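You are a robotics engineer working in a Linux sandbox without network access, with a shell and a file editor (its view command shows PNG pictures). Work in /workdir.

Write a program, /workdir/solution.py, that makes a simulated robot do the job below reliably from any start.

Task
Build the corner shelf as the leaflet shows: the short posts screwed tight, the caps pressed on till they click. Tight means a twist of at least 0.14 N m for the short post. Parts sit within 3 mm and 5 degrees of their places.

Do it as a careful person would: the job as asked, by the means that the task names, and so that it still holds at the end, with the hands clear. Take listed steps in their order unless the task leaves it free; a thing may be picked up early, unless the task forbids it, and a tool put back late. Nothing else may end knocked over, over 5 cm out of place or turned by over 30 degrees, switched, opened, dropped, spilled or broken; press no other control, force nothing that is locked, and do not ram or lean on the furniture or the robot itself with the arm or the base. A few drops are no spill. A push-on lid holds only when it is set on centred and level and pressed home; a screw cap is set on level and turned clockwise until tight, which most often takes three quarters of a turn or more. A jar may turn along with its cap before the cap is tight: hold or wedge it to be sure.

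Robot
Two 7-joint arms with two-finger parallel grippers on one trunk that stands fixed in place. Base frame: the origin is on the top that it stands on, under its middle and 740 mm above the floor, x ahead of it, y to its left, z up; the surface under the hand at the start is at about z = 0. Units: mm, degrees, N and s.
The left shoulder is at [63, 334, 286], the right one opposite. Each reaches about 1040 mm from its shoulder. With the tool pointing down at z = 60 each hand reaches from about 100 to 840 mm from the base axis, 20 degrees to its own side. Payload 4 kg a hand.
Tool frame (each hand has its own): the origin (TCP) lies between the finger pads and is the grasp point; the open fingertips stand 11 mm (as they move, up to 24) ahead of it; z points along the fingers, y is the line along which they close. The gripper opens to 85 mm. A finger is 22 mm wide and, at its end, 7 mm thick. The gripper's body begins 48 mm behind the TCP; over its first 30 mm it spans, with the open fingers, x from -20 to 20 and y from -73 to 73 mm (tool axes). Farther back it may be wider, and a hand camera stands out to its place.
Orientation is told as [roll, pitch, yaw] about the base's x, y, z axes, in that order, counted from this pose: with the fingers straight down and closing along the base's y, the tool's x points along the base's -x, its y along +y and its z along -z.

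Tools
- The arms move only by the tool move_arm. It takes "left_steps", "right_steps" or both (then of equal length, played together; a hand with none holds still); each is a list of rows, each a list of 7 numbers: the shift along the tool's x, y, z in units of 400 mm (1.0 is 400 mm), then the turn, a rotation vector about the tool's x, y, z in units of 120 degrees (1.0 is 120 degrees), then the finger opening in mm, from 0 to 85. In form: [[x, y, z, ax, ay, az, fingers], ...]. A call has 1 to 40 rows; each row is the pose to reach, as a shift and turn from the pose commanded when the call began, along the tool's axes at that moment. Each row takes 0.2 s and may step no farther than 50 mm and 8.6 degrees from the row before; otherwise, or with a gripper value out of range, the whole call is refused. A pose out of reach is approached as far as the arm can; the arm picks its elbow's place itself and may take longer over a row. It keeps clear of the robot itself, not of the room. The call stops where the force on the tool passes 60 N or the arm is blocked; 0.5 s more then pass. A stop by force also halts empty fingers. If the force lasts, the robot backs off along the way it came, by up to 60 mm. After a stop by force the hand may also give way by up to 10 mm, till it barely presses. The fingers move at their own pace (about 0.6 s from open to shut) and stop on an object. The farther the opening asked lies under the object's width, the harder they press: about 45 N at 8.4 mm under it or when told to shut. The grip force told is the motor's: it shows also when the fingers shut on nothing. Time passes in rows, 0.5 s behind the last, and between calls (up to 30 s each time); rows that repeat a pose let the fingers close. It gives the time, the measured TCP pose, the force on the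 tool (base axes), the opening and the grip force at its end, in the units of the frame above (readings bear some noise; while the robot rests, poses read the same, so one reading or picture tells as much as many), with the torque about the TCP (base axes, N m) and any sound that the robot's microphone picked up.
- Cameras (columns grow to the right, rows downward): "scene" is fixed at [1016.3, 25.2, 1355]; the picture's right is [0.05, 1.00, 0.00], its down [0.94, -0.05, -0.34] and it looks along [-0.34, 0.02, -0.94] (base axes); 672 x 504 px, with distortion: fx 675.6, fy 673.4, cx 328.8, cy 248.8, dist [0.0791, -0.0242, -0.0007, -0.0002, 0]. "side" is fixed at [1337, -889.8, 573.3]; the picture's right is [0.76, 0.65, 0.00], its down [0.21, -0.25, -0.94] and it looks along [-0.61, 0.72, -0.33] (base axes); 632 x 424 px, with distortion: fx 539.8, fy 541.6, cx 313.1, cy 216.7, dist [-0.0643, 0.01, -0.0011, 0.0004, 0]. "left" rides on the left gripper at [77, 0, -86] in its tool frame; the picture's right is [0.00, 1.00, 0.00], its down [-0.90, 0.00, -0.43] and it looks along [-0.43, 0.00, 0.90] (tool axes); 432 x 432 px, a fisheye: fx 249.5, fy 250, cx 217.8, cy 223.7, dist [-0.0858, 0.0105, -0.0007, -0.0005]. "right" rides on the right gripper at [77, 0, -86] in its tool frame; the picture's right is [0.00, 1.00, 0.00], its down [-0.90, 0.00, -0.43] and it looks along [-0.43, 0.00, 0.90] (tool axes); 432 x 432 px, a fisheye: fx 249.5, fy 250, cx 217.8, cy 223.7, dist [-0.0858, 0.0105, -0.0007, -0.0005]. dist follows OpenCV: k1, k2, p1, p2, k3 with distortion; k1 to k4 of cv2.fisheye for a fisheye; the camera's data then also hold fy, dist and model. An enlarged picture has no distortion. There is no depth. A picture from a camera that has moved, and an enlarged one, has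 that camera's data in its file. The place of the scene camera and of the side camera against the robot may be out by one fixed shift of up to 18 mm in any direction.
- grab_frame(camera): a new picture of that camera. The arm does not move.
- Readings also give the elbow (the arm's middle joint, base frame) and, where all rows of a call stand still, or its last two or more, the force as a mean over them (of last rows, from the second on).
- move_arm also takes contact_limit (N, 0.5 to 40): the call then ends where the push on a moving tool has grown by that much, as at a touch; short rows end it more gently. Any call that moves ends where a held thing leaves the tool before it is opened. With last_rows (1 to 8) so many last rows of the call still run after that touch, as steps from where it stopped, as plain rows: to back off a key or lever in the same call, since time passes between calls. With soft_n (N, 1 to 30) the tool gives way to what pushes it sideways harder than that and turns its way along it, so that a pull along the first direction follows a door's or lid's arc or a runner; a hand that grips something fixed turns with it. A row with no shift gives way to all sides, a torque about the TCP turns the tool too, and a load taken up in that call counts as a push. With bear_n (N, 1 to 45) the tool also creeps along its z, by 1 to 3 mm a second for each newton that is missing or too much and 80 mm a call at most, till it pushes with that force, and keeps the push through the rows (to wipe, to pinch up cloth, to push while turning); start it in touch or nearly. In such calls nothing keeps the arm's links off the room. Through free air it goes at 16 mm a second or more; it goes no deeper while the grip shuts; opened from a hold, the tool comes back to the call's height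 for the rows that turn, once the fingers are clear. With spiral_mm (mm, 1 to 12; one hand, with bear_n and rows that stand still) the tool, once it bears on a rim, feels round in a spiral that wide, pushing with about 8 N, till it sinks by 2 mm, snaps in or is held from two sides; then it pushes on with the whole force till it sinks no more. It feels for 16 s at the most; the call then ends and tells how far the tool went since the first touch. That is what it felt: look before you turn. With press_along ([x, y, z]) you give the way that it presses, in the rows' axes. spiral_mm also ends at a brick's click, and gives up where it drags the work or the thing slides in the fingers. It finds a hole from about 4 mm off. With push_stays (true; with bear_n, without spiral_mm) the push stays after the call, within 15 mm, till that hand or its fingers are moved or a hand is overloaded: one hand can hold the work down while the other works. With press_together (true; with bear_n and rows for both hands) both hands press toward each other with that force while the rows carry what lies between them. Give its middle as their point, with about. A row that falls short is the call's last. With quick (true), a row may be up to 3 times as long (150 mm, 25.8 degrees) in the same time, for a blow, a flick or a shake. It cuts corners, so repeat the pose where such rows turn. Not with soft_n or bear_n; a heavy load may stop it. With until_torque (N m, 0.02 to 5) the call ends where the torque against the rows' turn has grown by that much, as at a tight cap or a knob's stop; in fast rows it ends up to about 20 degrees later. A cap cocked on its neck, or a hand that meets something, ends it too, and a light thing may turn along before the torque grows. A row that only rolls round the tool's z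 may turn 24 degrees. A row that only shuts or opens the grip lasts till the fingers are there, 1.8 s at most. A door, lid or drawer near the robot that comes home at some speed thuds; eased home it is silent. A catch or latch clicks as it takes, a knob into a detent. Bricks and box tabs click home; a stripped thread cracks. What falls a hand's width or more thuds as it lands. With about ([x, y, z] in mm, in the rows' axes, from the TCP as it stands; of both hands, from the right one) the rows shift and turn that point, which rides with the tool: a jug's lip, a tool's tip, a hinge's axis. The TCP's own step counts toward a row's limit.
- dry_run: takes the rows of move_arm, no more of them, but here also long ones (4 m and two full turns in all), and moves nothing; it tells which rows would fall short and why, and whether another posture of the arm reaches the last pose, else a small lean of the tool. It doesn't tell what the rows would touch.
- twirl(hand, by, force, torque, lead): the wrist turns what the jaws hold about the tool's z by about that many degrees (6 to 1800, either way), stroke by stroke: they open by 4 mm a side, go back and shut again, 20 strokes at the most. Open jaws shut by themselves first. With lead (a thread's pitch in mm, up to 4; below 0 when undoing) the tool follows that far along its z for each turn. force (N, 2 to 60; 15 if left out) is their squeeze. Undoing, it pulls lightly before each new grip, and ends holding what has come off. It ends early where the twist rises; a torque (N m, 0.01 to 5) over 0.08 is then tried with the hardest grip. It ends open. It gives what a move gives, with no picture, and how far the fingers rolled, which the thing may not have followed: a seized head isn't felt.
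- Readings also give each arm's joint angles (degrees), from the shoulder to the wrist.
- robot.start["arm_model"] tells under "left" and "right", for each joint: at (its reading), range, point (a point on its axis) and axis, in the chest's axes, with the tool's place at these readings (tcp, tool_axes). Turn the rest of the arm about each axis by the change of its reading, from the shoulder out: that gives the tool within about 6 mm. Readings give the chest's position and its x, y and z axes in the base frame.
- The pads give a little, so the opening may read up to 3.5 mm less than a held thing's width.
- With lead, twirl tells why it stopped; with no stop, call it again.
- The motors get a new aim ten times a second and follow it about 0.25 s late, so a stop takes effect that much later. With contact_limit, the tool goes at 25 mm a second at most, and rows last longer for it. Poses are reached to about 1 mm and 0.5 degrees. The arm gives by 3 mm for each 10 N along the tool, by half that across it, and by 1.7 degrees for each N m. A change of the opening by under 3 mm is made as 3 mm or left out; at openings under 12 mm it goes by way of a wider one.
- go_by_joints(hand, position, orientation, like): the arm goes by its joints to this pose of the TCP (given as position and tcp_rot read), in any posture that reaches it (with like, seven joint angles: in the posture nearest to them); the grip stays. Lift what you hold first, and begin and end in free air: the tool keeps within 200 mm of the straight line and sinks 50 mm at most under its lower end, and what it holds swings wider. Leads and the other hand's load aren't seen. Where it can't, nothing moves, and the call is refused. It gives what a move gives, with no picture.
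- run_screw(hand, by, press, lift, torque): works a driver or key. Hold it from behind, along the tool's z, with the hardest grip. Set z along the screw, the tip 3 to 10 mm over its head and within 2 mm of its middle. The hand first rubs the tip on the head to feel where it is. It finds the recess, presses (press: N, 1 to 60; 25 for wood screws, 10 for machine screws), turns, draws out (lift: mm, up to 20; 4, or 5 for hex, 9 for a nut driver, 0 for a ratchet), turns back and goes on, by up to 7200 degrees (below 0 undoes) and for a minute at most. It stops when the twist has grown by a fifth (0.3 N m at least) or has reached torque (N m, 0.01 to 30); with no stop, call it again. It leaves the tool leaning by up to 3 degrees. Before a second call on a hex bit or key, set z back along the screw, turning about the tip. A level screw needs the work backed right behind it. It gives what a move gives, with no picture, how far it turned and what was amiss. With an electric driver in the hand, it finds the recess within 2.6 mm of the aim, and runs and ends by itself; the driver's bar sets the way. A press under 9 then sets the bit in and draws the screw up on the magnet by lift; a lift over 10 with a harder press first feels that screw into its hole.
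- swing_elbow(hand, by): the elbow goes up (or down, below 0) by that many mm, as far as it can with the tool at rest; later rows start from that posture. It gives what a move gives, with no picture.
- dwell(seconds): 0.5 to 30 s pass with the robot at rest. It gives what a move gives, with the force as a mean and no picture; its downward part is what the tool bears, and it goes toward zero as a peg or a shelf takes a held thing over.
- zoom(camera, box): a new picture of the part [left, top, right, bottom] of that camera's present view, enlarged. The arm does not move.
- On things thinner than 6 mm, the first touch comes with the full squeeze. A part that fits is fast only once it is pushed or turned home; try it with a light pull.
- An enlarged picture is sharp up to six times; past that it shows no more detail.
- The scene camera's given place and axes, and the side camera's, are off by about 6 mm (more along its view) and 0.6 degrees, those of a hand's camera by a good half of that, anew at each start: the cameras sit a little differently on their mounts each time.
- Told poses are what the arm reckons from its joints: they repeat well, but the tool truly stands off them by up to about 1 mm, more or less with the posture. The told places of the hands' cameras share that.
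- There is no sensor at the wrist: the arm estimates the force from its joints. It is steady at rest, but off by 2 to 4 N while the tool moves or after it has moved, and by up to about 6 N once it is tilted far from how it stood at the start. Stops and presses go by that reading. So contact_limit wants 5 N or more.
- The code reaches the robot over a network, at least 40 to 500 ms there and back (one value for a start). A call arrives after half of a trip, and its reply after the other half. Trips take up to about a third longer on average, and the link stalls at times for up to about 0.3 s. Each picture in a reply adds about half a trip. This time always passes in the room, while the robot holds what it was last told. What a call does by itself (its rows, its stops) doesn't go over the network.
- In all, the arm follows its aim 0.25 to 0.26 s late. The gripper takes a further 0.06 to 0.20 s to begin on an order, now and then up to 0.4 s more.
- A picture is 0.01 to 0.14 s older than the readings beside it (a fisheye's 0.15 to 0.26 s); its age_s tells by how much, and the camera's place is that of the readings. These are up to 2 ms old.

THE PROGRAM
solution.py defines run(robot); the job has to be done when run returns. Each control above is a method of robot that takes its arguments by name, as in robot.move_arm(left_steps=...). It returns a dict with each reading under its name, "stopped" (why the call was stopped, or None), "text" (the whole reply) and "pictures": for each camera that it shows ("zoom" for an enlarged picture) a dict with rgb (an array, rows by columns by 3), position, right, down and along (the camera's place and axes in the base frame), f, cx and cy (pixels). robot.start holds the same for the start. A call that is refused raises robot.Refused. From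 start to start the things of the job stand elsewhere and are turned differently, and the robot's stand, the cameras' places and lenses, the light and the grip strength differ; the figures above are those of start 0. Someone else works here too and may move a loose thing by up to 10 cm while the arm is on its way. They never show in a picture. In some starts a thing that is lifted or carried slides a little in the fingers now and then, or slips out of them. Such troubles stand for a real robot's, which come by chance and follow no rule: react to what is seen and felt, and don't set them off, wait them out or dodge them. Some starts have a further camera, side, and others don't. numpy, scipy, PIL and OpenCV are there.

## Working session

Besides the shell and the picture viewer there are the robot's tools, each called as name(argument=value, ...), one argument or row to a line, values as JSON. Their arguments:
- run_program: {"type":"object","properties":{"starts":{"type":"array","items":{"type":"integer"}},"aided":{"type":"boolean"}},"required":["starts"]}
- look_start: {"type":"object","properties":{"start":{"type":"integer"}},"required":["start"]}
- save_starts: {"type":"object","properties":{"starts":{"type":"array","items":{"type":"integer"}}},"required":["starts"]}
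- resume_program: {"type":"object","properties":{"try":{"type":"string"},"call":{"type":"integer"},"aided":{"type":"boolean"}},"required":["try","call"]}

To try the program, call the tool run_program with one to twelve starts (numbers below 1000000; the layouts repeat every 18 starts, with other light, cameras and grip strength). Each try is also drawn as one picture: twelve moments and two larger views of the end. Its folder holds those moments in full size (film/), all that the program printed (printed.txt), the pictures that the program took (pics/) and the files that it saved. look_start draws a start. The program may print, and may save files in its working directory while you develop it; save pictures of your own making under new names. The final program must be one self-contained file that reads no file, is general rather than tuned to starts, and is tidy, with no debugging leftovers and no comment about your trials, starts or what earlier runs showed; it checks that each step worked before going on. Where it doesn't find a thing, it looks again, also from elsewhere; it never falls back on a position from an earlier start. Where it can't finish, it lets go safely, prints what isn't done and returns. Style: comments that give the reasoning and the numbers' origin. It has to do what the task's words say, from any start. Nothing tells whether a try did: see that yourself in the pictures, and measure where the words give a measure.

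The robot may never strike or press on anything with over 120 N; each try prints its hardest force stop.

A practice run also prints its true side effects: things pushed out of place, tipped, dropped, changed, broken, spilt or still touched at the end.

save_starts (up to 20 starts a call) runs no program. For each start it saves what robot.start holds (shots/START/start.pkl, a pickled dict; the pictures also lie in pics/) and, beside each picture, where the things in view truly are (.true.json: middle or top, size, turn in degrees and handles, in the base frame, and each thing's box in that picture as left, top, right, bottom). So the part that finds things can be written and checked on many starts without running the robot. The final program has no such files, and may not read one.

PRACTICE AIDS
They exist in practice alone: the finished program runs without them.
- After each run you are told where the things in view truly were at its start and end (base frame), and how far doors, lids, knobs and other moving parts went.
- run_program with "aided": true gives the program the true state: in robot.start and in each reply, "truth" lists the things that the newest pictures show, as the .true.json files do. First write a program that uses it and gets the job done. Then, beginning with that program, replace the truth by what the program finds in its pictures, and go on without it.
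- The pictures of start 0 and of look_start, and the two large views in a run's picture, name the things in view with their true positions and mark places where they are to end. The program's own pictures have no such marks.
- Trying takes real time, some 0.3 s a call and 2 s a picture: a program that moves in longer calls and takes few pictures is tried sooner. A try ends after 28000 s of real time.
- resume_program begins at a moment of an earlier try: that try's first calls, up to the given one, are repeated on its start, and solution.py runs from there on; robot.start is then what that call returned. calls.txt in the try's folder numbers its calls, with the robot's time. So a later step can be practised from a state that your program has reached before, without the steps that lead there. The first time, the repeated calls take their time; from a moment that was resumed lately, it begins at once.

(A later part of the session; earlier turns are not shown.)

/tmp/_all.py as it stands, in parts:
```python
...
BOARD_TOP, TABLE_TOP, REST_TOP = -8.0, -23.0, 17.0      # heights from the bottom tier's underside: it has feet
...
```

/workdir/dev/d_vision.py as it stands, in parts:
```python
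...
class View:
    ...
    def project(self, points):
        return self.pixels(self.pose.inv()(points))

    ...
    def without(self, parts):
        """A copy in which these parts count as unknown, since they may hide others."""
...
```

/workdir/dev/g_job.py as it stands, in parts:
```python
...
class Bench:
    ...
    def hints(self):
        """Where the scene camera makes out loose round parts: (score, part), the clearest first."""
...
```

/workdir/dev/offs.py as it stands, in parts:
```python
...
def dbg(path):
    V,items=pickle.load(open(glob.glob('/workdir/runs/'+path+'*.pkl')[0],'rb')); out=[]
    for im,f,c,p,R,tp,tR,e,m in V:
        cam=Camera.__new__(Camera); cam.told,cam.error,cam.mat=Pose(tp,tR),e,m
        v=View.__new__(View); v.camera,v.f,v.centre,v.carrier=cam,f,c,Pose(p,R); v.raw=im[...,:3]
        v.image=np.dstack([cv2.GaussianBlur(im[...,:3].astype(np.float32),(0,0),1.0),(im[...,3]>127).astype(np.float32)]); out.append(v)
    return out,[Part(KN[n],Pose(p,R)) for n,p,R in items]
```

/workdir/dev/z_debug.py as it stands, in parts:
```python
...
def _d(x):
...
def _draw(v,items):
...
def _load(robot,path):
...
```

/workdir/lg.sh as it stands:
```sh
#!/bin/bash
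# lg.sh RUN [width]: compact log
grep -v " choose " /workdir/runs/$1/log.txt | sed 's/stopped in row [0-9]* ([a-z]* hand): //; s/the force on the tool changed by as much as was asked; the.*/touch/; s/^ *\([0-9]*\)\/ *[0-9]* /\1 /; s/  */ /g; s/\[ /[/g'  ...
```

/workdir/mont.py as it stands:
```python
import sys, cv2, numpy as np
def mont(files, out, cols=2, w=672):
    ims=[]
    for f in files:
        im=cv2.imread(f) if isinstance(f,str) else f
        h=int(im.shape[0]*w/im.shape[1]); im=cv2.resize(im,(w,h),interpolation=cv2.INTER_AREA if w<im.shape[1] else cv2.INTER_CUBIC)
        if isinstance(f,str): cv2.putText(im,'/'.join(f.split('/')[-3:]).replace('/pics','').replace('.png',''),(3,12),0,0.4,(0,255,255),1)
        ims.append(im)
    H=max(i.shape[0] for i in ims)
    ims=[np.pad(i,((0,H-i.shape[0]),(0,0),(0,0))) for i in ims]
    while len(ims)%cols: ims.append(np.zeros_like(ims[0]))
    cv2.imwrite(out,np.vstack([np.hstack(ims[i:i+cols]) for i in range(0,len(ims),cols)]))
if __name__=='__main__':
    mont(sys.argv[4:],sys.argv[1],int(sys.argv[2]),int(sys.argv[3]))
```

```bash
cd /workdir && for r in runs/02[3-7]*; do awk -v r=$(basename $r) '/sound_out \[.*short post/{s=$0; n=1; buf=""; next} n&&/feel/{buf=buf" | "$4" "$5" "$6; next} n&&/spiral/{sub(/.*spiral_mm/,"sp"); sub(/stop:.*touch/,""); buf=buf" | "$0; next} n&&/set_on/{ match(s,/P\[[^]]*\] lean[0-9]*/); p=substr(s,RSTART,RLENGTH); match(s,/=> [-0-9.]*/); h=substr(s,RSTART,RLENGTH); print r,p,h,buf,($0~/RAISED/?"RAISED":""); n=0}' $r/log.txt; done | sed 's/  */ /g' > /tmp/shorts.txt; wc -l /tmp/shorts.txt; grep -c "sp" /tmp/shorts.txt; grep "sp'" /tmp/shorts.txt | cut -c1-330; grep -v "sp'" /tmp/shorts.txt | awk '{print $NF, $(NF-1)}' | sort | uniq -c | tr '\n' ';'
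```

```text
101 /tmp/shorts.txt
35
025_start0 P[397.7 107.1 78.3] lean44 => 4.62 | went -6.2 True | sp': 4} 5 goal [398.2 107.1 91.6] at [401.8 97.1 85.6] F [ 4.5 -1.7 6.9] w 23.2 T [0.8 6.1 4.7] : [3.8, -10.4, -5.8] 
025_start12 P[355.2 -47.8 81.4] lean45 => 1.67 | -18.0 went -4.7 | sp': 4} 5 goal [355.6 -47.8 93.9] at [357.2 -49.9 88. ] F [-0.2 1.5 -0.6] w 23.3 T [ 1.2 0.6 -0.5] : [1.7, -1.8, -5.9] 
025_start12 P[458.5 -56.3 81.1] lean45 => 0.16 | -18.0 went -5.2 | sp': 4} 5 goal [458.3 -55.5 91.7] at [458.6 -55.5 86.3] F [-11. -0.3 8.1] w 24.0 T [ 0.2 -0.9 2. ] : [-0.3, 0.5, 0.0] 
025_start14 P[508.3 -8.2 65.7] lean53 => 0.72 | -18.0 went -5.1 | sp': 4} 5 goal [509.3 -8.7 76.5] at [508.8 -9.3 71.4] F [-1.5 -2.4 -0.5] w 23.2 T [ 1.7 0.1 -1.2] : [-0.2, -0.5, -5.0] 
025_start17 P[400.3 5.6 82.7] lean30 => 3.89 | -18.0 went -4.2 | sp': 4} 5 goal [400.8 6. 97.4] at [405.4 4.5 91.6] F [ 0.6 -1.3 2.9] w 23.1 T [ 4.7 -1.1 -1.8] : [4.6, -1.7, -6.0] 
025_start17 P[392.6 132.7 95.8] lean45 => 1.31 | went -3.8 True | sp': 4} 5 goal [392.8 131.9 107.9] at [395.1 134.9 102.2] F [-1.7 -0.1 0.3] w 23.1 T [ 3.6 -1.5 0.9] : [2.3, 3.1, -5.8] 
025_start3 P[403.4 -0.7 82.4] lean45 => 0.63 | -18.0 went -5.3 | sp': 4} 5 goal [403.7 0. 92.5] at [401.3 -1. 88. ] F [ 0.6 -1.5 8.4] w 23.1 T [2.7 3.7 1.1] : [-2.3, -0.7, 0.2] 
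025_start3 P[401.9 130.5 82.3] lean45 => 0.50 | went -4.3 True | sp': 4} 5 goal [401.6 131.2 93.9] at [403.6 131. 88.3] F [-0.2 4.4 -0.4] w 23.1 T [-5.1 -0.6 3.7] : [1.7, 0.1, -5.8] 
025_start6 P[393.8 -83.3 81.7] lean37 => 2.22 | -18.0 went -3.9 | sp': 4} 5 goal [393.9 -83.2 95. ] at [396.1 -80.2 88.9] F [2. 0.5 0. ] w 23.2 T [2.4 0.4 1.3] : [2.1, 2.9, -5.9] 
025_start9 P[402.3 2.7 84.9] lean37 => 0.57 | -18.0 went -4.3 | sp': 4} 5 goal [401.9 2.6 96.4] at [406.3 0.2 90.6] F [ 1.1 -0.3 0. ] w 23.5 T [2.7 1.1 2.3] : [4.2, -2.4, -6.1] 
025_start9 P[396.8 108.8 97.3] lean45 => 0.63 | went -4.4 True | sp': 4} 5 goal [397.2 108.5 108.5] at [397.3 109.8 102.7] F [0.8 1.7 6.8] w 23.1 T [2.4 1.2 0.1] : [-0.4, 1.7, -0.3] 
026_start100 P[504. -53.9 81.5] lean45 => 3.26 | -18.0 went -5.4 | sp': 4} 5 goal [503.9 -54.1 95.3] at [501. -55.3 89.6] F [ 0.1 -0.1 8.4] w 23.2 T [ 0.7 0.6 -0.7] : [-2.9, -0.2, -0.2] 
026_start100 P[402.1 64.5 82. ] lean45 => 0.79 | went -3.4 True | sp': 4} 5 goal [401.9 65.2 93.9] at [403. 62.1 88.1] F [-2.6 1.2 0.7] w 23.6 T [ 1.3 -5.4 1.4] : [1.1, -3.1, -5.7] 
026_start101 P[402.1 118.8 70.7] lean37 => 0.90 | went -4.8 True | sp': 4} 5 goal [402.5 118.6 81.8] at [402.3 117.3 77.2] F [ 7.2 -10.4 4.3] w 23.0 T [ 3. 0.1 -2. ] : [-0.8, -1.1, 0.4] 
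026_start102 P[353. -51.2 78.7] lean53 => 1.24 | -18.0 went -4.9 | sp': 4} 5 goal [353. -51.4 90.9] at [357.1 -54.4 85.3] F [-0.5 1.5 1. ] w 23.2 T [-1.2 1.5 3.3] : [4.0, -3.1, -5.7] 
026_start103 P[403. 128.3 82.2] lean53 => 0.40 | went -4.0 True | sp': 4} 5 goal [403. 127.3 93.5] at [406.3 129.8 87.8] F [-0.6 -0.9 0.3] w 23.1 T [ 0.6 -0.2 -0.7] : [3.0, 2.6, -5.9] 
026_start107 P[401.1 0.1 75.9] lean53 => 1.35 | -18.0 went -4.2 | sp': 4} 5 goal [401.3 -0.1 88.2] at [403.3 -3. 82.5] F [2.5 0.2 2.6] w 23.2 T [1.3 0.5 1.5] : [1.8, -3.3, -5.7] 
026_start107 P[507.6 -5.4 82.5] lean45 => 0.31 | -18.0 went -6.2 | sp': 4} 5 goal [507.8 -6. 92.2] at [506.2 -5.5 87.8] F [ -3.1 -11. 9.8] w 23.2 T [0.1 2.3 2.1] : [-2.5, 0.7, -0.2] 
026_start107 P[399.3 135.1 94.8] lean45 => 2.51 | went -4.7 True | sp': 4} 5 goal [399.5 135.3 107.9] at [402.9 137.4 102.2] F [-1.3 1.1 -0.5] w 23.2 T [-4. -1.6 2.2] : [3.4, 2.1, -5.7] 
026_start110 P[507.1 -7.1 105.2] lean53 => 0.27 | -18.0 went -4.0 | sp': 4} 5 goal [507. -6.4 116.7] at [505. -8.4 110.7] F [ 2. 0.5 -0.5] w 23.2 T [-1. 1. 5.2] : [-2.2, -1.7, -5.8] 
027_start101 P[507.7 -6.6 79.7] lean53 => 0.90 | -18.0 went -4.9 | sp': 4} 5 goal [507.6 -6.8 90.7] at [505.6 -11.9 85.9] F [ 1.8 0.8 -1.9] w 23.0 T [1.4 1.4 0.2] : [-2.6, -4.6, 0.0] 
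027_start101 P[404.8 118.9 71.5] lean37 => 0.57 | went -3.1 True | sp': 4} 5 goal [405.2 119.3 84.3] at [405.1 124.3 76.9] F [-10.1 -8.5 7.3] w 23.0 T [ 1. 1.5 -1.6] : [-0.1, 5.1, -0.2] 
027_start204 P[ 401.7 -100.4 75.5] lean53 => 1.57 | -18.0 went -4.0 | sp': 4} 5 goal [ 401.5 -100.5 88.1] at [ 404. -104.2 82.5] F [ 2.1 -0.4 1.4] w 23.2 T [-0.8 1.2 0.2] : [2.5, -3.6, -5.8] 
027_start204 P[ 513.5 -106.8 79.5] lean53 => 0.83 | -18.0 went -4.2 | sp': 4} 5 goal [ 513.4 -106.3 91.1] at [ 513.2 -109.2 84.9] F [ 0.3 -1.3 1.5] w 23.2 T [ 0.3 -2.2 -0.6] : [-0.5, -2.9, -6.5] 
027_start205 P[400.9 115.8 68.3] lean45 => 1.31 | went -4.7 True | sp': 4} 5 goal [401.7 115.3 80.7] at [403.1 115.7 74.4] F [-1.1 -0.7 9.2] w 23.2 T [ 1.6 -3. -5.7] : [0.4, 0.8, -0.1] 
027_start206 P[404.9 13.7 79.5] lean54 => 1.37 | -18.0 went -4.3 | sp': 4} 5 goal [405.1 13.7 91.4] at [409.3 15.7 85.7] F [2.2 3. 1.2] w 23.2 T [-3.7 2.2 4.7] : [3.9, 1.9, -5.8] 
027_start206 P[512.7 -6.7 82. ] lean45 => 0.67 | -18.0 went -4.1 | sp': 4} 5 goal [513. -6.8 93.4] at [513.3 -6.7 88. ] F [-1.6 -1.7 0.4] w 23.2 T [-1.1 -1.5 -0.8] : [0.3, 0.3, -5.1] 
027_start207 P[402.6 -1. 79. ] lean45 => 1.86 | -18.0 went -4.5 | sp': 4} 5 goal [402.9 -1.5 91.7] at [406.4 -4.4 86.1] F [1.2 2.1 0.6] w 23.7 T [-1.9 0.6 2.3] : [3.3, -3.0, -5.8] 
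027_start207 P[397.3 107.9 97.4] lean45 => 0.80 | went -4.0 True | sp': 4} 5 goal [397.7 107.6 109.2] at [398.7 105. 103.2] F [-0.1 1.6 1.3] w 23.3 T [-2.4 -0.9 0.2] : [0.9, -2.5, -5.9] 
027_start209 P[393.7 -7.6 82.3] lean45 => 0.28 | -18.0 went -4.4 | sp': 4} 5 goal [394.4 -6.7 93.7] at [394.8 -10. 87.8] F [0.8 0.1 2.5] w 23.7 T [-1.3 0.1 1.8] : [0.4, -3.1, -5.7] 
027_start209 P[402.5 113.6 79.4] lean53 => 0.60 | went -7.4 True | sp': 4} 5 goal [403.3 113.5 88.8] at [404.2 116.5 88.5] F [-9. -8. 10.8] w 23.1 T [-2.2 1.4 0.9] : [0.9, 2.9, -0.1] | sp': 7} 5 goal [404.2 116.5 88.5] at [401.5 112.6 88.9] F [ 0.7 -1.3 0.9] w 23.1 T [ 1.5 1.3 -0.7] : [-2.6, -3.8, 0.3] RAISED
027_start210 P[353.9 -51.5 76.6] lean53 => 2.17 | -18.0 went -4.5 | sp': 4} 5 goal [354.3 -50.4 89.8] at [356.6 -54.6 83.9] F [1.4 1.1 0.6] w 23.0 T [0.9 0.4 3.6] : [2.4, -4.2, -6.2] 
027_start210 P[456.4 -56.8 81.5] lean45 => 0.83 | -18.0 went -4.1 | sp': 4} 5 goal [456.4 -56.8 93.5] at [455. -60.4 87.9] F [ 0.3 -0.2 1.5] w 23.0 T [ 0.1 -0.8 -0.3] : [-1.7, -3.5, -5.8] 
027_start210 P[346.2 58.3 82.2] lean45 => 1.02 | went -4.0 True | sp': 4} 5 goal [346.3 58.5 94.2] at [348.2 56.6 88.3] F [-1.6 1.8 0.6] w 23.0 T [-0.3 -1.9 0.7] : [1.8, -1.7, -5.8] 
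027_start211 P[504.6 -4.8 80.8] lean45 => 0.76 | -18.0 went -4.7 | sp': 4} 5 goal [504.8 -4.5 92.3] at [504.3 -9.7 86.6] F [0.5 3. 2.5] w 23.2 T [-8. 0.6 -2. ] : [-0.9, -4.6, -4.9] 
      5 -10.0 went;      5 -10.2 went;      3 -10.3 went;      1 -10.4 went;      1 -10.5 went;      1 -10.6 went;      1 -10.7 went;      1 -10.8 went;      2 -10.9 went;      2 -9.1 went;      2 -9.2 went;      2 -9.3 went;      2 -9.4 went;      4 -9.5 went;      4 -9.6 went;      2 -9.7 went;      7 -9.8 went;      6 -9.9 went;      1 True -10.1;      1 True -10.2;      2 True -10.3;      1 True -10.7;      1 True -10.8;      1 True -12.4;      1 True -8.8;      1 True -9.3;      2 True -9.4;      1 True -9.6;      1 True -9.8;      2 True -9.9;
```

```bash
cd /workdir && ./lg.sh 027_start204 230 | awk '/WORK 10/{f=1} f' | head -70; grep -h "review" runs/02[5-7]*/log.txt | grep -o " s0\.[0-9]*" | sort | uniq -c | awk '{printf "%s:%s ", $2,$1}'
```

```text
1377 === WORK 10 cap
1393 inspect [[535. -393.6 14.8], 25] => [C[534.8 -393.6 24.4] t0 b-174] #56 (16s)
1411 approach [right, C[535.1 -393.3 24.4] t0 b-174, P[534.8 -393.6 43.4] lean0 cam-153, 40] => None c0.9 TRUE-p [-0.1 0.3 -0.4] t0 y-132.0 #57 (19s)
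1414 take [right P[534.8 -392.6 42.3] lean1 cam-153 -> P[505.2 -94.2 246.4] lean0 cam-90 open 40/40] => None (25.6, array([28.1, 51.7, 62.1, 98.5, -50.8, 63. , -101.8])) (26s)
1414 SOUND move_arm [('heard', 'thud')]
1417 play right {} 14 goal [505.2 -94.2 291.4] at [508.9 -131.2 278. ] F [0.5 -2. -0.4] w 0.0 T [3.1 -1.5 0.6] stop: the held thing left the tool; the commanded pose is now th | heard: thud
1417 set_on [cap] => RAISED (50s)
1417 TROUBLE Mishap('the right hand was stopped on its way: the held thing left the tool; the commanded pose is now the measured one') 
1417 STATE f685 call 685
1428 survey_tiers [] => None [] #58 (6s)
1428 clear_shelf [] => None (0s)
1441 review [right] => None h0.32[368.8 -116.5 205.7] h0.86[364.5 -120.8 205.6] c0.73[390.7 -94.7 215.7] c0.07 c0.05 #59 (20s)
1463 inspect [[535.1 -393.3 14.8], 45.00] => [] #60 (17s)
1474 inspect [[685.3 -103.1 14.8], 45.00] => [C[685. -105.5 9.8] t0 b-15] #61 (19s)
1485 inspect [[436.6 -48.9 215.8], 75] => [] #62 (18s)
1485 survey [cap] => None [C[685. -105.5 9.8] t0 b-15, C[355.9 -12.6 234. ] t74 b-179] (75s)
1485 STATE c738 call 738
1485 === WORK 10 cap
1502 inspect [[685. -105.5 14.8], 25] => [C[685.2 -105.3 9.8] t0 b-20] #63 (23s)
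1517 approach [right, C[685.1 -105.4 9.8] t0 b-20, P[685.2 -105.3 28.8] lean0 cam-41, 40] => None c0.6 TRUE-p [-0.1 0.4 -0.8] t0 y-160.0 #64 (18s)
1520 take [right P[685.9 -106.1 28.6] lean0 cam-41 -> P[505.5 -94.9 246.4] lean0 cam-90 open 40/40] => None (25.9, array([35.6, 67. , 48.9, 49.1, -44.9, 78.7, -40.7])) (22s)
1527 look_in_hand [right] => None st 0.86 0.87 wide 0.87 | t0->0 shift [-0. 0. 0.2] | TRUE-p [0. 0.2 -0.4] t0 y150.0 #65 (4s)
1534 feel -44.0 went -28.8 True
1536 sound_out [right, cap, P[505.3 -94.9 243.6] lean0 cam-90] => 0.15 peg l0.52[505.3 -94.3 215.8]TRUE-l [-0.3 0.3 -47.8] t0 y14.0 (18s)
1542 feel -16.0 went -11.4 True
1545 let_go [right] => None (5s)
1545 set_on [cap] => None (103s)
1554 feel -17.0 went -8.4 True
1556 play right {'bear_n': 12} 5 goal [506.1 -95.2 258.9] at [506.6 -95.4 258.5] F [0.3 -0.7 12.5] w 0.0 T [1.6 1.6 2.2] stop: | 
1556 SOUND move_arm [('heard', 'snap')]
1558 play right {'bear_n': 20} 5 goal [506.1 -95.2 258.9] at [507.5 -95.2 257.4] F [-0.4 -0.8 19.4] w 0.0 T [1.9 1.6 1.9] stop: | heard: snap
1559 play right {} 4 goal [507.5 -95.2 302.4] at [507. -95.3 289.7] F [0.9 -1.6 -1.2] w 0.0 T [1.1 0.8 0.8] stop: | 
1571 review [right] => None h0.31[369.4 -116.8 205.7] h0.90[364.9 -121. 205.8] c0.74[390.9 -94.8 215.9] c0.84[505.6 -94.6 216.5] c0.05 #66 (18s)
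1571 STATE c795 call 795
1571 === WORK 11 cap
1588 inspect [[355.9 -12.6 14.8], 25] => [] #67 (19s)
1588 set_on [cap] => RAISED (25s)
1588 TROUBLE Mishap('a cap is no longer where it was') 
1588 STATE f803 call 803
1602 survey_tiers [] => None [] #68 (5s)
1602 clear_shelf [] => None (0s)
1614 review [right] => None h0.31[369.3 -116.7 205.5] h0.88[364.8 -121. 205.7] c0.73[390.8 -94.7 215.8] c0.86[505.5 -94.5 216.1] c0.05 #69 (15s)
1637 inspect [[355.9 -12.6 14.8], 45.00] => [] #70 (17s)
1637 survey [cap] => None [C[355.9 -12.6 234. ] t74 b-179] (31s)
1637 STATE c840 call 840
1637 === WORK 11 cap
1653 inspect [[355.9 -12.6 14.8], 25] => [] #71 (18s)
1653 set_on [cap] => RAISED (23s)
1653 TROUBLE Mishap('a cap is no longer where it was') 
1653 STATE f848 call 848
1665 survey_tiers [] => None [] #72 (6s)
1665 clear_shelf [] => None (0s)
1678 review [right] => None h0.32[369.2 -116.8 205.7] h0.89[364.7 -121. 205.8] c0.74[390.8 -94.8 216. ] c0.87[505.4 -94.7 216.2] c0.06 #73 (17s)
1701 inspect [[355.9 -12.6 14.8], 45.00] => [] #74 (16s)
1701 survey [cap] => None [C[355.9 -12.6 234. ] t74 b-179] (31s)
1701 STATE c885 call 885
1701 === WORK 11 cap
1716 inspect [[355.9 -12.6 14.8], 25] => [] #75 (15s)
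1716 set_on [cap] => RAISED (21s)
1716 TROUBLE Mishap('a cap is no longer where it was') 
1716 STATE f893 call 893
1728 survey_tiers [] => None [] #76 (5s)
1728 clear_shelf [] => None (0s)
1740 review [right] => None h0.31[369.3 -116.4 206.4] h0.84[365. -120.7 205.9] c0.72[390.8 -94.5 215.8] c0.85[505.6 -94.4 216.3] c0.05 #77 (16s)
1761 NOREACH right 7 P[281. 66.5 224.9] lean0 cam-0 [166.2 -16.3 109.6 116. 17.8 59.7 -64.9] right hand would fall short: row 3, 4, 5, 6, 7 (row 3: joint 1 at its end (1 is at the shoulder); short by 5.0 mm and 0.0 degrees; anothe
1761 NOREACH right 49 P[281. 66.5 224.9] lean0 cam-0 [166.2 -16.3 109.6 116. 17.8 59.7 -64.9] right hand would fall short: row 8, 9, 10, 11, 12, 13, 14, 15, 16, 17, 18, 19, 20, 21, 22, 23, 24, 25 (row 8: joint 1, 7 at its end (1 i
1769 jump [P[281. 66.5 400. ] lean0 cam-0] => None [60.8 19.8 0.3 65.1 -0.1 95.3 -60.6] (5s)
1773 inspect [[355.9 -12.6 14.8], 45.00] => [] #78 (27s)
1773 survey [cap] => None [C[355.9 -12.6 234. ] t74 b-179] (42s)
1773 STATE c934 call 934
s0.00:76 s0.01:31 s0.02:1 s0.04:1 s0.32:1 s0.36:2 s0.40:3 s0.41:3 s0.42:3 s0.43:7 s0.44:7 s0.45:12 s0.46:14 s0.47:5 s0.48:9 s0.49:12 s0.50:6 s0.51:10 s0.52:9 s0.53:14 s0.54:11 s0.55:15 s0.56:11 s0.57:20 s0.58:19 s0.59:21 s0.60:40 s0.61:22 s0.62:24 s0.63:18 s0.64:25 s0.65:25 s0.66:15 s0.67:26 s0.68:10 s0.69:10 s0.70:15 s0.71:12 s0.72:8 s0.73:3 s0.75:3 s0.76:2 s0.77:7 s0.78:6 s0.79:6 s0.80:5 s0.81:5 s0.82:4 s0.83:1 s0.84:1 s0.85:3 s0.86:2 s0.87:1 s0.88:1 s0.90:2 
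```

```bash
cd /workdir && ls runs/027_start204/dbg | sed -n 112,130p | tr '\n' ' '; python3 mont.py /tmp/m.png 1 1300 runs/027_start204/dbg/060_inspect.jpg runs/027_start204/dbg/062_inspect.jpg; cat dev/d2_spot.py
```

```text
056_inspect.pkl 057_approach.jpg 057_approach.pkl 058_survey_tiers.jpg 058_survey_tiers.pkl 059_review.jpg 059_review.pkl 060_inspect.jpg 060_inspect.pkl 061_inspect.jpg 061_inspect.pkl 062_inspect.jpg 062_inspect.pkl 063_inspect.jpg 063_inspect.pkl 064_approach.jpg 064_approach.pkl 065_look_in_hand.jpg 065_look_in_hand.pkl 

def placed(kind, middle, axis=Z, spin=0.0):
    """The pose of a part with this middle and this axis."""
    R = swing(Z, axis) @ turn(Z * spin)
    return Pose(middle - R @ kind.middle, R)


@functools.lru_cache(maxsize=None)
def attitudes(kind):
    """The ways in which a part can come to rest, about the origin, its lowest point at z = 0."""
    if isinstance(kind, Tier):
        return [placed(kind, Z * PLATE, Z, spin) for spin in range(0, 360, 4)]
    tilts = (0, 45, 90, 135, 180) if kind is CAP else (0, 90)
    poses = [placed(kind, np.zeros(3), turn(heading(way) * tilt) @ Z) for tilt in tilts
             for way in (range(0, 360, 30 if kind is CAP else 6) if tilt % 180 else [0])]
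    return [pose + Z * -pose(kind.skin)[:, 2].min() for pose in poses]


def spot(view, kind, poses, centre, half, cell=2.0, count=3):
    """Slides the outline of each attitude over a level patch of the room, `half` mm to all sides
    of `centre`. Gives the best places as (share of the outline that lies on edges, pose)."""
    eye, level = view.pose.p, centre[2] + min(pose(kind.middle)[2] for pose in poses)

    def flatten(points):
        return ((eye + (points - eye) * (level - eye[2]) / (points[:, 2:] - eye[2])) - centre)[:, :2] / cell

    outlines = []
    for pose in poses:
        pose = pose + centre
        parts = kind.edges(pose.inv()(eye), lambda p: flatten(pose(p)))
        marks = [(tone, int(round(bearing(normal) / 22.5)) % 16, *np.rint(at).astype(int))
                 for points, normals, tone in parts if len(points)
                 for at, normal in zip(flatten(pose(points)), normals)]
        outlines.append((pose, marks[::1 + len(marks) // 100]))
    inner = int(half / cell)
    rim = max(max(abs(i), abs(j)) for _, marks in outlines for _, _, i, j in marks)
    ticks = (np.arange(4 * (inner + rim) + 2) / 2 - inner - rim - 0.25) * cell
    plane = np.stack(np.meshgrid(centre[0] + ticks, centre[1] + ticks, [level], indexing="ij"), -1)[:, :, 0]
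    patch = cv2.resize(view.sample(view.project(plane)), None, fx=0.5, fy=0.5, interpolation=cv2.INTER_AREA)
    known = cv2.erode(patch[..., 3], np.ones((3, 3))) > 0.999
    colour = cv2.blur(patch[..., :3], (3, 3))
    slope = np.stack([cv2.Sobel(patch[..., :3], -1, *order) / 4 for order in ((0, 1), (1, 0))], -1)

    @functools.lru_cache(maxsize=None)
    def response(tone, way):
        along, across = (slope @ heading(22.5 * way + extra)[:2].astype(np.float32) for extra in (0, 90))
        crosswise = np.maximum(contrast(tone, across, colour), contrast(tone, -across, colour))
        strength = contrast(tone, along, colour) - crosswise
        sides = (np.roll(patch, np.rint(off * heading(22.5 * way)[:2]).astype(int), (0, 1)) for off in (1.5, -1.5))
        strength = np.tanh(np.maximum(strength - 0.03, 0) / 0.2) * known * suits(tone, *sides, view.camera.mat)
        return (strength + cv2.dilate(strength, np.ones((3, 3)))) / 2

    side = 2 * inner + 1
    scores = np.array([sum(response(tone, way)[rim + i:rim + i + side, rim + j:rim + j + side]
                           for tone, way, i, j in marks) / len(marks) for _, marks in outlines])
    found = []
    for _ in range(count):
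        k, i, j = np.unravel_index(scores.argmax(), scores.shape)
        found.append((float(scores[k, i, j]), outlines[k][0] + cell * vec(i - inner, j - inner, 0)))
        # Like attitudes nearby are the same find; unlike ones stay, as rival readings of it.
        alike = [angle(pose.axis, poses[k].axis) < 40 for pose in poses]
        near = int(min(kind.size, 60) / 2 / cell)
        scores[alike, max(i - near, 0):i + near + 1, max(j - near, 0):j + near + 1] = 0
    return found
```

View /tmp/m.png

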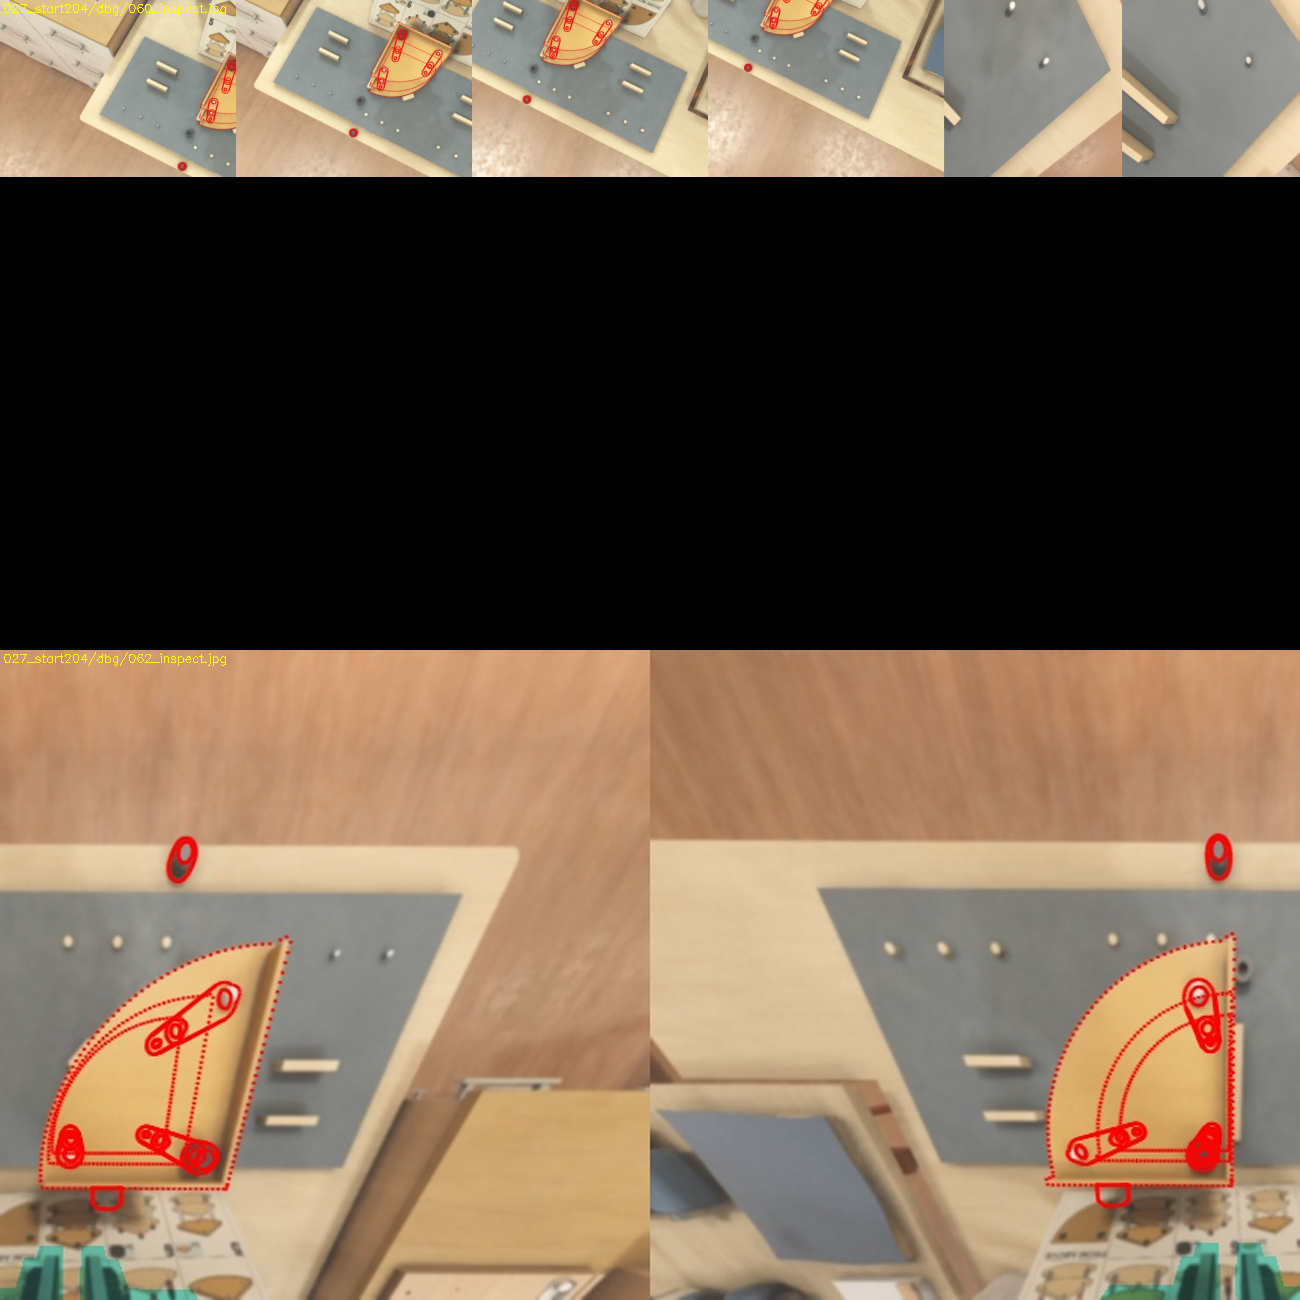

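```bash
cd /workdir && cat dev/offs.py; cat dev/d_vision.py
```

```text
# offline: load a saved state with the present code
import sys,os,subprocess
os.chdir('/tmp')
src=''.join(open('/workdir/dev/'+f).read() for f in 'b_motion.py c_shapes.py d_vision.py d2_spot.py e_room.py f_eyes.py g_job.py h_build.py z_debug.py'.split())
open('/tmp/_all.py','w').write(src)
exec(compile(src,'/tmp/_all.py','exec'))
_LOG=sys.stdout
import pickle,glob
KN={k.name:k for k in (BOTTOM,HOLED,SHORT,LONG,CAP)}
def dbg(path):
    V,items=pickle.load(open(glob.glob('/workdir/runs/'+path+'*.pkl')[0],'rb')); out=[]
    for im,f,c,p,R,tp,tR,e,m in V:
        cam=Camera.__new__(Camera); cam.told,cam.error,cam.mat=Pose(tp,tR),e,m
        v=View.__new__(View); v.camera,v.f,v.centre,v.carrier=cam,f,c,Pose(p,R); v.raw=im[...,:3]
        v.image=np.dstack([cv2.GaussianBlur(im[...,:3].astype(np.float32),(0,0),1.0),(im[...,3]>127).astype(np.float32)]); out.append(v)
    return out,[Part(KN[n],Pose(p,R)) for n,p,R in items]


# ---------------------------------------------------------------------------------------------
# Vision: the outlines of the known shapes are fitted to the edges in enlarged pictures.
# ---------------------------------------------------------------------------------------------

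def hull(pixels):
    return cv2.convexHull(pixels.astype(np.float32), returnPoints=False).ravel()


def within(polygon, pixels):
    side = unit(np.roll(polygon, -1, 0) - polygon)
    off = pixels[:, None] - polygon
    return (side[:, 0] * off[..., 1] - side[:, 1] * off[..., 0] > 0).all(axis=1)


def outline(pieces, project, spacing):
    """Points on the silhouette of convex pieces, and their outward normals in the picture."""
    rims = [piece[hull(project(piece))] for piece in pieces]
    points, normals = [], []
    for rim in rims:
        loop = np.vstack([rim, rim[:1]])
        way = np.r_[0, np.cumsum(np.linalg.norm(np.diff(loop, axis=0), axis=1))]
        at = np.arange(spacing / 2, way[-1], spacing)
        k = np.searchsorted(way, at) - 1
        spots = loop[k] + (loop[k + 1] - loop[k]) * ((at - way[k]) / (way[k + 1] - way[k]))[:, None]
        outward = unit(np.diff(project(loop), axis=0))[k] @ [[0, -1], [1, 0]]
        free = np.ones(len(at), bool)
        for other in rims:
            if other is not rim:
                free &= ~within(project(other), project(spots) + 0.05 * outward)
        points.append(spots[free])
        normals.append(outward[free])
    return np.vstack(points), np.vstack(normals)


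def camera_pose(picture):
    axes = np.array([picture["right"], picture["down"], picture["along"]]).T
    return Pose(picture["position"], Rotation.from_matrix(axes).as_matrix())


class Camera:
    """A camera's place on whatever carries it; `error` is found by calibration."""

    def __init__(self, picture, told):
        self.told, self.error = told, np.zeros(6)
        self.mat = None     # how the board's grey-blue mat looks to this camera
        self.lens = {key: value for key, value in picture.items() if key != "rgb"}
        self.size = np.array(picture["rgb"].shape[1::-1])

    @property
    def mount(self):
        return self.told.nudged(self.error)

    def box(self, carrier, points):
        """The part of the camera's own (distorted) picture that holds the points."""
        lens = self.lens
        matrix = np.array([[lens["f"], 0, lens["cx"]], [0, lens.get("fy", lens["f"]), lens["cy"]], [0, 0, 1]])
        seen = (carrier @ self.mount).inv()(points)
        seen[:, 2] = np.maximum(seen[:, 2], 0.5 * np.hypot(*seen.T[:2]))
        model = cv2.fisheye if lens.get("model") == "fisheye" else cv2
        dist = np.array(lens.get("dist", np.zeros(4)), float)
        pixels = model.projectPoints(seen[None], np.zeros(3), np.zeros(3), matrix, dist)[0].reshape(-1, 2)
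        # Past six times an enlarged picture gains nothing.
        half = np.clip(np.ptp(pixels, axis=0), self.size / 6, self.size) / 2
        middle = np.clip((pixels.min(0) + pixels.max(0)) / 2, half, self.size - half)
        return [int(round(v)) for v in (*(middle - half), *(middle + half))]


class View:
    """An enlarged (pinhole) picture. A fourth channel is 0 where the hand hides the scene."""

    def __init__(self, picture, camera, carrier, opening=None):
        self.camera, self.carrier = camera, carrier
        self.f, self.centre = picture["f"], vec(picture["cx"], picture["cy"])
        rgb = cv2.GaussianBlur(picture["rgb"].astype(np.float32), (0, 0), 1.0)
        self.image = np.dstack([rgb, np.ones_like(rgb[..., 0])])
        if opening is not None:
            for low, high, _ in gripper_boxes(opening)[:13]:
                self.hide(carrier(corners(np.subtract(low, 1.5), np.add(high, 1.5))))

    @property
    def pose(self):
        return self.carrier @ self.camera.mount

    def pixels(self, seen):
        return seen[..., :2] / np.maximum(seen[..., 2:], 5) * self.f + self.centre

    def project(self, points):
        return self.pixels(self.pose.inv()(points))

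    def hide(self, points):
        """Marks what a convex thing covers as unknown."""
        pixels = self.project(points)
        known = self.image[..., 3].copy()
        cv2.fillConvexPoly(known, pixels[hull(pixels)].astype(np.int32), 0)
        self.image[..., 3] = known

    def without(self, parts):
        """A copy in which these parts count as unknown, since they may hide others."""
        view = copy.copy(self)
        view.image = self.image.copy()
        for part in parts:
            for piece in part.kind.pieces:
                view.hide(part.pose(piece))
        return view

    def shows(self, part):
        """The share of a part that is in the picture."""
        return float(self.sample(self.project(part.pose(part.kind.skin))[None])[..., 3].mean())

    def sample(self, pixels):
        return cv2.remap(self.image, pixels.astype(np.float32), None, cv2.INTER_LINEAR, borderValue=0)


def ramp(value, low, high):
    return np.clip((value - low) / (high - low), 0, 1)


def contrast(tone, step, colour):
    """How well a change of colour from inside to outside suits the edge of a thing of this tone.
    Shares of the colour are used, which depend neither on the exposure nor on the colour cast.
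    A shadow's edge changes the lightness but hardly the warmth, so warmth counts double."""
    share = step / (colour + 5)
    lighter, warmer = share.mean(axis=-1), share[..., 0] - share[..., 2]
    return {"dark": lambda: lighter + 2 * np.abs(warmer),
            "pale": lambda: np.maximum(-lighter, 0) + 2 * np.abs(warmer),
            "wood": lambda: -1.5 * warmer,
            "peg": lambda: 1.5 * warmer,
            "crease": lambda: 2 * np.abs(lighter),
            "shade": lambda: lighter}[tone]()


def shades(colour):
    """Lightness and warmth (red over blue), as logarithms."""
    log = np.log(colour[..., :3] + 5)
    return np.stack([log.mean(axis=-1), log[..., 0] - log[..., 2]], -1)


def suits(tone, inside, outside, mat):
    """How well the colours at an edge suit a thing of this tone (0 to 1). Against the mat the dark parts
    are 0.15 to 0.5 darker, the pale ones 0.2 to 0.55 lighter, both 0.1 warmer; wood is 0.3 warmer or more.
    Next to wood the glossy parts mirror it, but still stay cooler than it."""
    if tone not in ("dark", "pale"):
        return 1.0
    (light, warm), (light_out, warm_out) = (np.moveaxis(shades(colour) - mat, -1, 0) for colour in (inside, outside))
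    plain = ramp(light if tone == "pale" else -light, 0, 0.15) * ramp(warm, 0.3, 0.2)
    by_wood = ramp(warm, 0.1, 0.2) * ramp(warm_out - warm, 0.05, 0.15)
    mirroring = ramp(light if tone == "pale" else light_out - light, 0, 0.15) * by_wood
    return np.maximum(plain, mirroring)


def match_edges(kind, pose, view, reach):
    """Looks up to `reach` mm to both sides of the expected outline. Gives, for each point of it
    that is in sight, the way to the edge (mm), the edge's strength (0 to 1) and how that way
    changes with the part's pose and with the camera's."""
    relative = view.pose.inv() @ pose
    scale = view.f / relative(kind.middle)[2]                      # pixels for each mm
    pace = max(0.7, reach * scale / 30)
    gap = max(2, int(round(max(0.4, reach / 8) * scale / pace)))
    count = int(np.ceil(reach * scale / pace)) + 1
    ticks = np.arange(-count - gap, count + gap + 1) * pace
    found = []
    for points, normals, tone in kind.edges(relative.inv().p, lambda p: view.pixels(relative(p))):
        if not len(points):
            continue
        seen = relative(points)
        pixels = view.pixels(seen)[:, None]
        across = view.sample(pixels + ticks[:, None] * normals[:, None])
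        inner, outer = across[:, :-2 * gap], across[:, 2 * gap:]
        known = np.minimum(inner, outer)[..., 3] > 0.999
        step, colour = (outer - inner)[..., :3], (outer + inner)[:, 1:-1, :3] / 2
        # Neighbours are judged against the same colour, or the peak would lean to the dark side.
        before, here, after = (contrast(tone, step[:, k:step.shape[1] - 2 + k], colour) for k in range(3))
        way = ticks[gap + 1:-gap - 1] + pace * 0.5 * (before - after) / np.minimum(before - 2 * here + after, -1e-6)
        way = way * seen[:, 2:] / view.f
        peak = (here >= before) & (here > after) & known[:, :-2] & known[:, 2:]
        # Grain gives steps of about 0.04, a clear edge 0.2 or more.
        quality = np.where(peak, np.tanh(np.maximum(here - 0.04, 0) / 0.15), 0)
        sides = (view.sample(pixels + (ticks[gap + 1:-gap - 1, None] + off * scale) * normals[:, None])
                 for off in (-2, 2))
        quality = quality * suits(tone, *sides, view.camera.mat)
        best = np.arange(len(points)), (quality * np.exp(-np.minimum(way / reach, 5) ** 2)).argmax(axis=1)
        push = np.c_[normals, -(normals * seen[:, :2]).sum(axis=1) / seen[:, 2]]
        own = push @ relative.R
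        rows = np.c_[np.where(quality[best] > 0, way[best], 0), quality[best],
                     own, np.radians(np.cross(points - kind.middle, own)), -push, -np.radians(np.cross(seen, push))]
        found.append(rows[known[:, count]])
    rows = np.vstack(found)
    return rows[:, 0], rows[:, 1], rows[:, 2:8], rows[:, 8:]


def shifted(kind, pose, change):
    """A pose changed in its own axes, the turn taken about the part's middle."""
    return pose @ Pose(kind.middle).nudged(change) @ Pose(-kind.middle)


def support(kind, pose, views):
    """The share of the visible outline that lies on an edge (to 0.5 mm or a pixel). It is a
    geometric mean over the pictures, since a wrong reading may well suit one of them."""
    shares = []
    for view in views:
        slack = max(0.5, norm(view.pose.p - pose.p) / view.f)
        way, quality = match_edges(kind, pose, view, 2 * slack)[:2]
        if len(way) > 10 or isinstance(kind, Round):
            shares.append((quality * np.exp(-0.5 * (way / slack) ** 2)).sum() / max(len(way), 25))
    return float(np.prod(shares) ** (1 / len(shares))) if shares else 0.0


def fit(kind, pose, views, doubt=(20, 20, 20, 30, 30, 30), reaches=(6, 6, 4, 4, 2.5, 1.5, 1, 1), camera=None):
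    """Robust Gauss-Newton fit of a pose. `doubt` is how far it may stray, in mm and degrees
    along its own axes. With `camera`, that camera's mounting error (about 4 mm and half a degree
    by the data sheet) is solved for as well."""
    stiffness = 1 / np.r_[doubt, (4, 4, 4, 0.5, 0.5, 0.5)] ** 2
    strayed = np.r_[np.zeros(6), camera.error if camera else np.zeros(6)]
    size = 12 if camera else 6
    for reach in reaches:
        way, quality, by_pose, by_camera = (np.concatenate(column) for column in
                                            zip(*(match_edges(kind, pose, view, reach) for view in views)))
        J, change = np.c_[by_pose, by_camera][:, :size], np.zeros(size)
        for slack in (reach / 2, reach / 3, reach / 4):
            weight = quality / (1 + ((way - J @ change) / slack) ** 2) ** 2 / max(reach, 1)
            change = np.linalg.solve(J.T @ (J * weight[:, None]) + np.diag(stiffness[:size]),
                                     J.T @ (weight * way) - (stiffness * strayed)[:size])
        pose = shifted(kind, pose, change[:6])
        strayed[:size] += change
        if camera:
            camera.error = strayed[6:].copy()
    return pose


def fit_tier(kind, pose, views, doubt, step, reaches=(6, 4, 3, 2, 1.5, 1, 1), camera=None):
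    """Along a tier's straight sides a fit may settle on a lip's inner edge or on a bar of the jig.
    So it is begun from nine places `step` mm apart, and the one that suits the pictures best is kept."""
    found, error = [], camera and camera.error
    for x, y in itertools.product((0, -step, step), repeat=2):
        seen = fit(kind, pose @ Pose((x, y, 0)), views, doubt, reaches, camera)
        found.append((support(kind, seen, views), seen, camera and camera.error))
        if camera:
            camera.error = error
    _, pose, error = max(found, key=lambda entry: entry[0])
    if camera:
        camera.error = error
    return pose
```

```bash
cd /workdir && cat > /tmp/a1.py <<'E'
exec(open('/workdir/dev/offs.py').read())
job=_load(None,'/workdir/runs/027_start204/state_f685.pkl'); room=job.room
views,parts=dbg('027_start204/dbg/060')
middles = room.jig([(165, y, BOARD_TOP) for y in (-305, -55, 195, 445)])
job.tiles=lambda:list(zip(middles,views[:4]))
for s,h in job.hints()[:14]: print('%.2f'%s,_d(h))
print([_d(p) for p in room.parts if not p.built])
v=views[1].without([part for part in room.parts if part.built])
im=_draw(v,[]); u=v.project(np.array([[579,-134,24.]]))[0].astype(int)
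cv2.imwrite('/tmp/m.png',cv2.resize(im[u[1]-50:u[1]+50,u[0]-50:u[0]+50],None,fx=5,fy=5))
E
python3 /tmp/a1.py
```

```text
0.89 C[ 685.3 -103.1   24.3] t0 b0
0.87 C[ 685.3 -103.1   28.3] t90 b-120
0.87 C[ 687.3 -103.1   28.3] t90 b30
0.86 C[ 687.3 -103.1   28.3] t90 b90
0.82 C[ 685.3 -103.1   30.9] t45 b-150
0.73 S[ 687.3 -101.1   62.8] t0 b0
0.42 C[ 407.3 -277.1   24.3] t0 b0
0.42 L[ 691.2 -423.1   27.3] t90 b90
0.42 L[ 645.2 -473.1   27.2] t90 b-174
0.41 S[ 583.3 -129.1   62.8] t0 b0
0.40 L[ 691.2 -427.1   27.3] t90 b-90
0.40 L[ 451.2 -551.1   27.3] t90 b90
0.39 C[ 479.3 -277.1   24.3] t0 b0
0.39 C[ 479.3 -275.1   28.3] t90 b-0
['C[ 685.1 -105.4    9.8] t0 b162', 'C[ 535.1 -393.3   24.4] t0 b-174']
```

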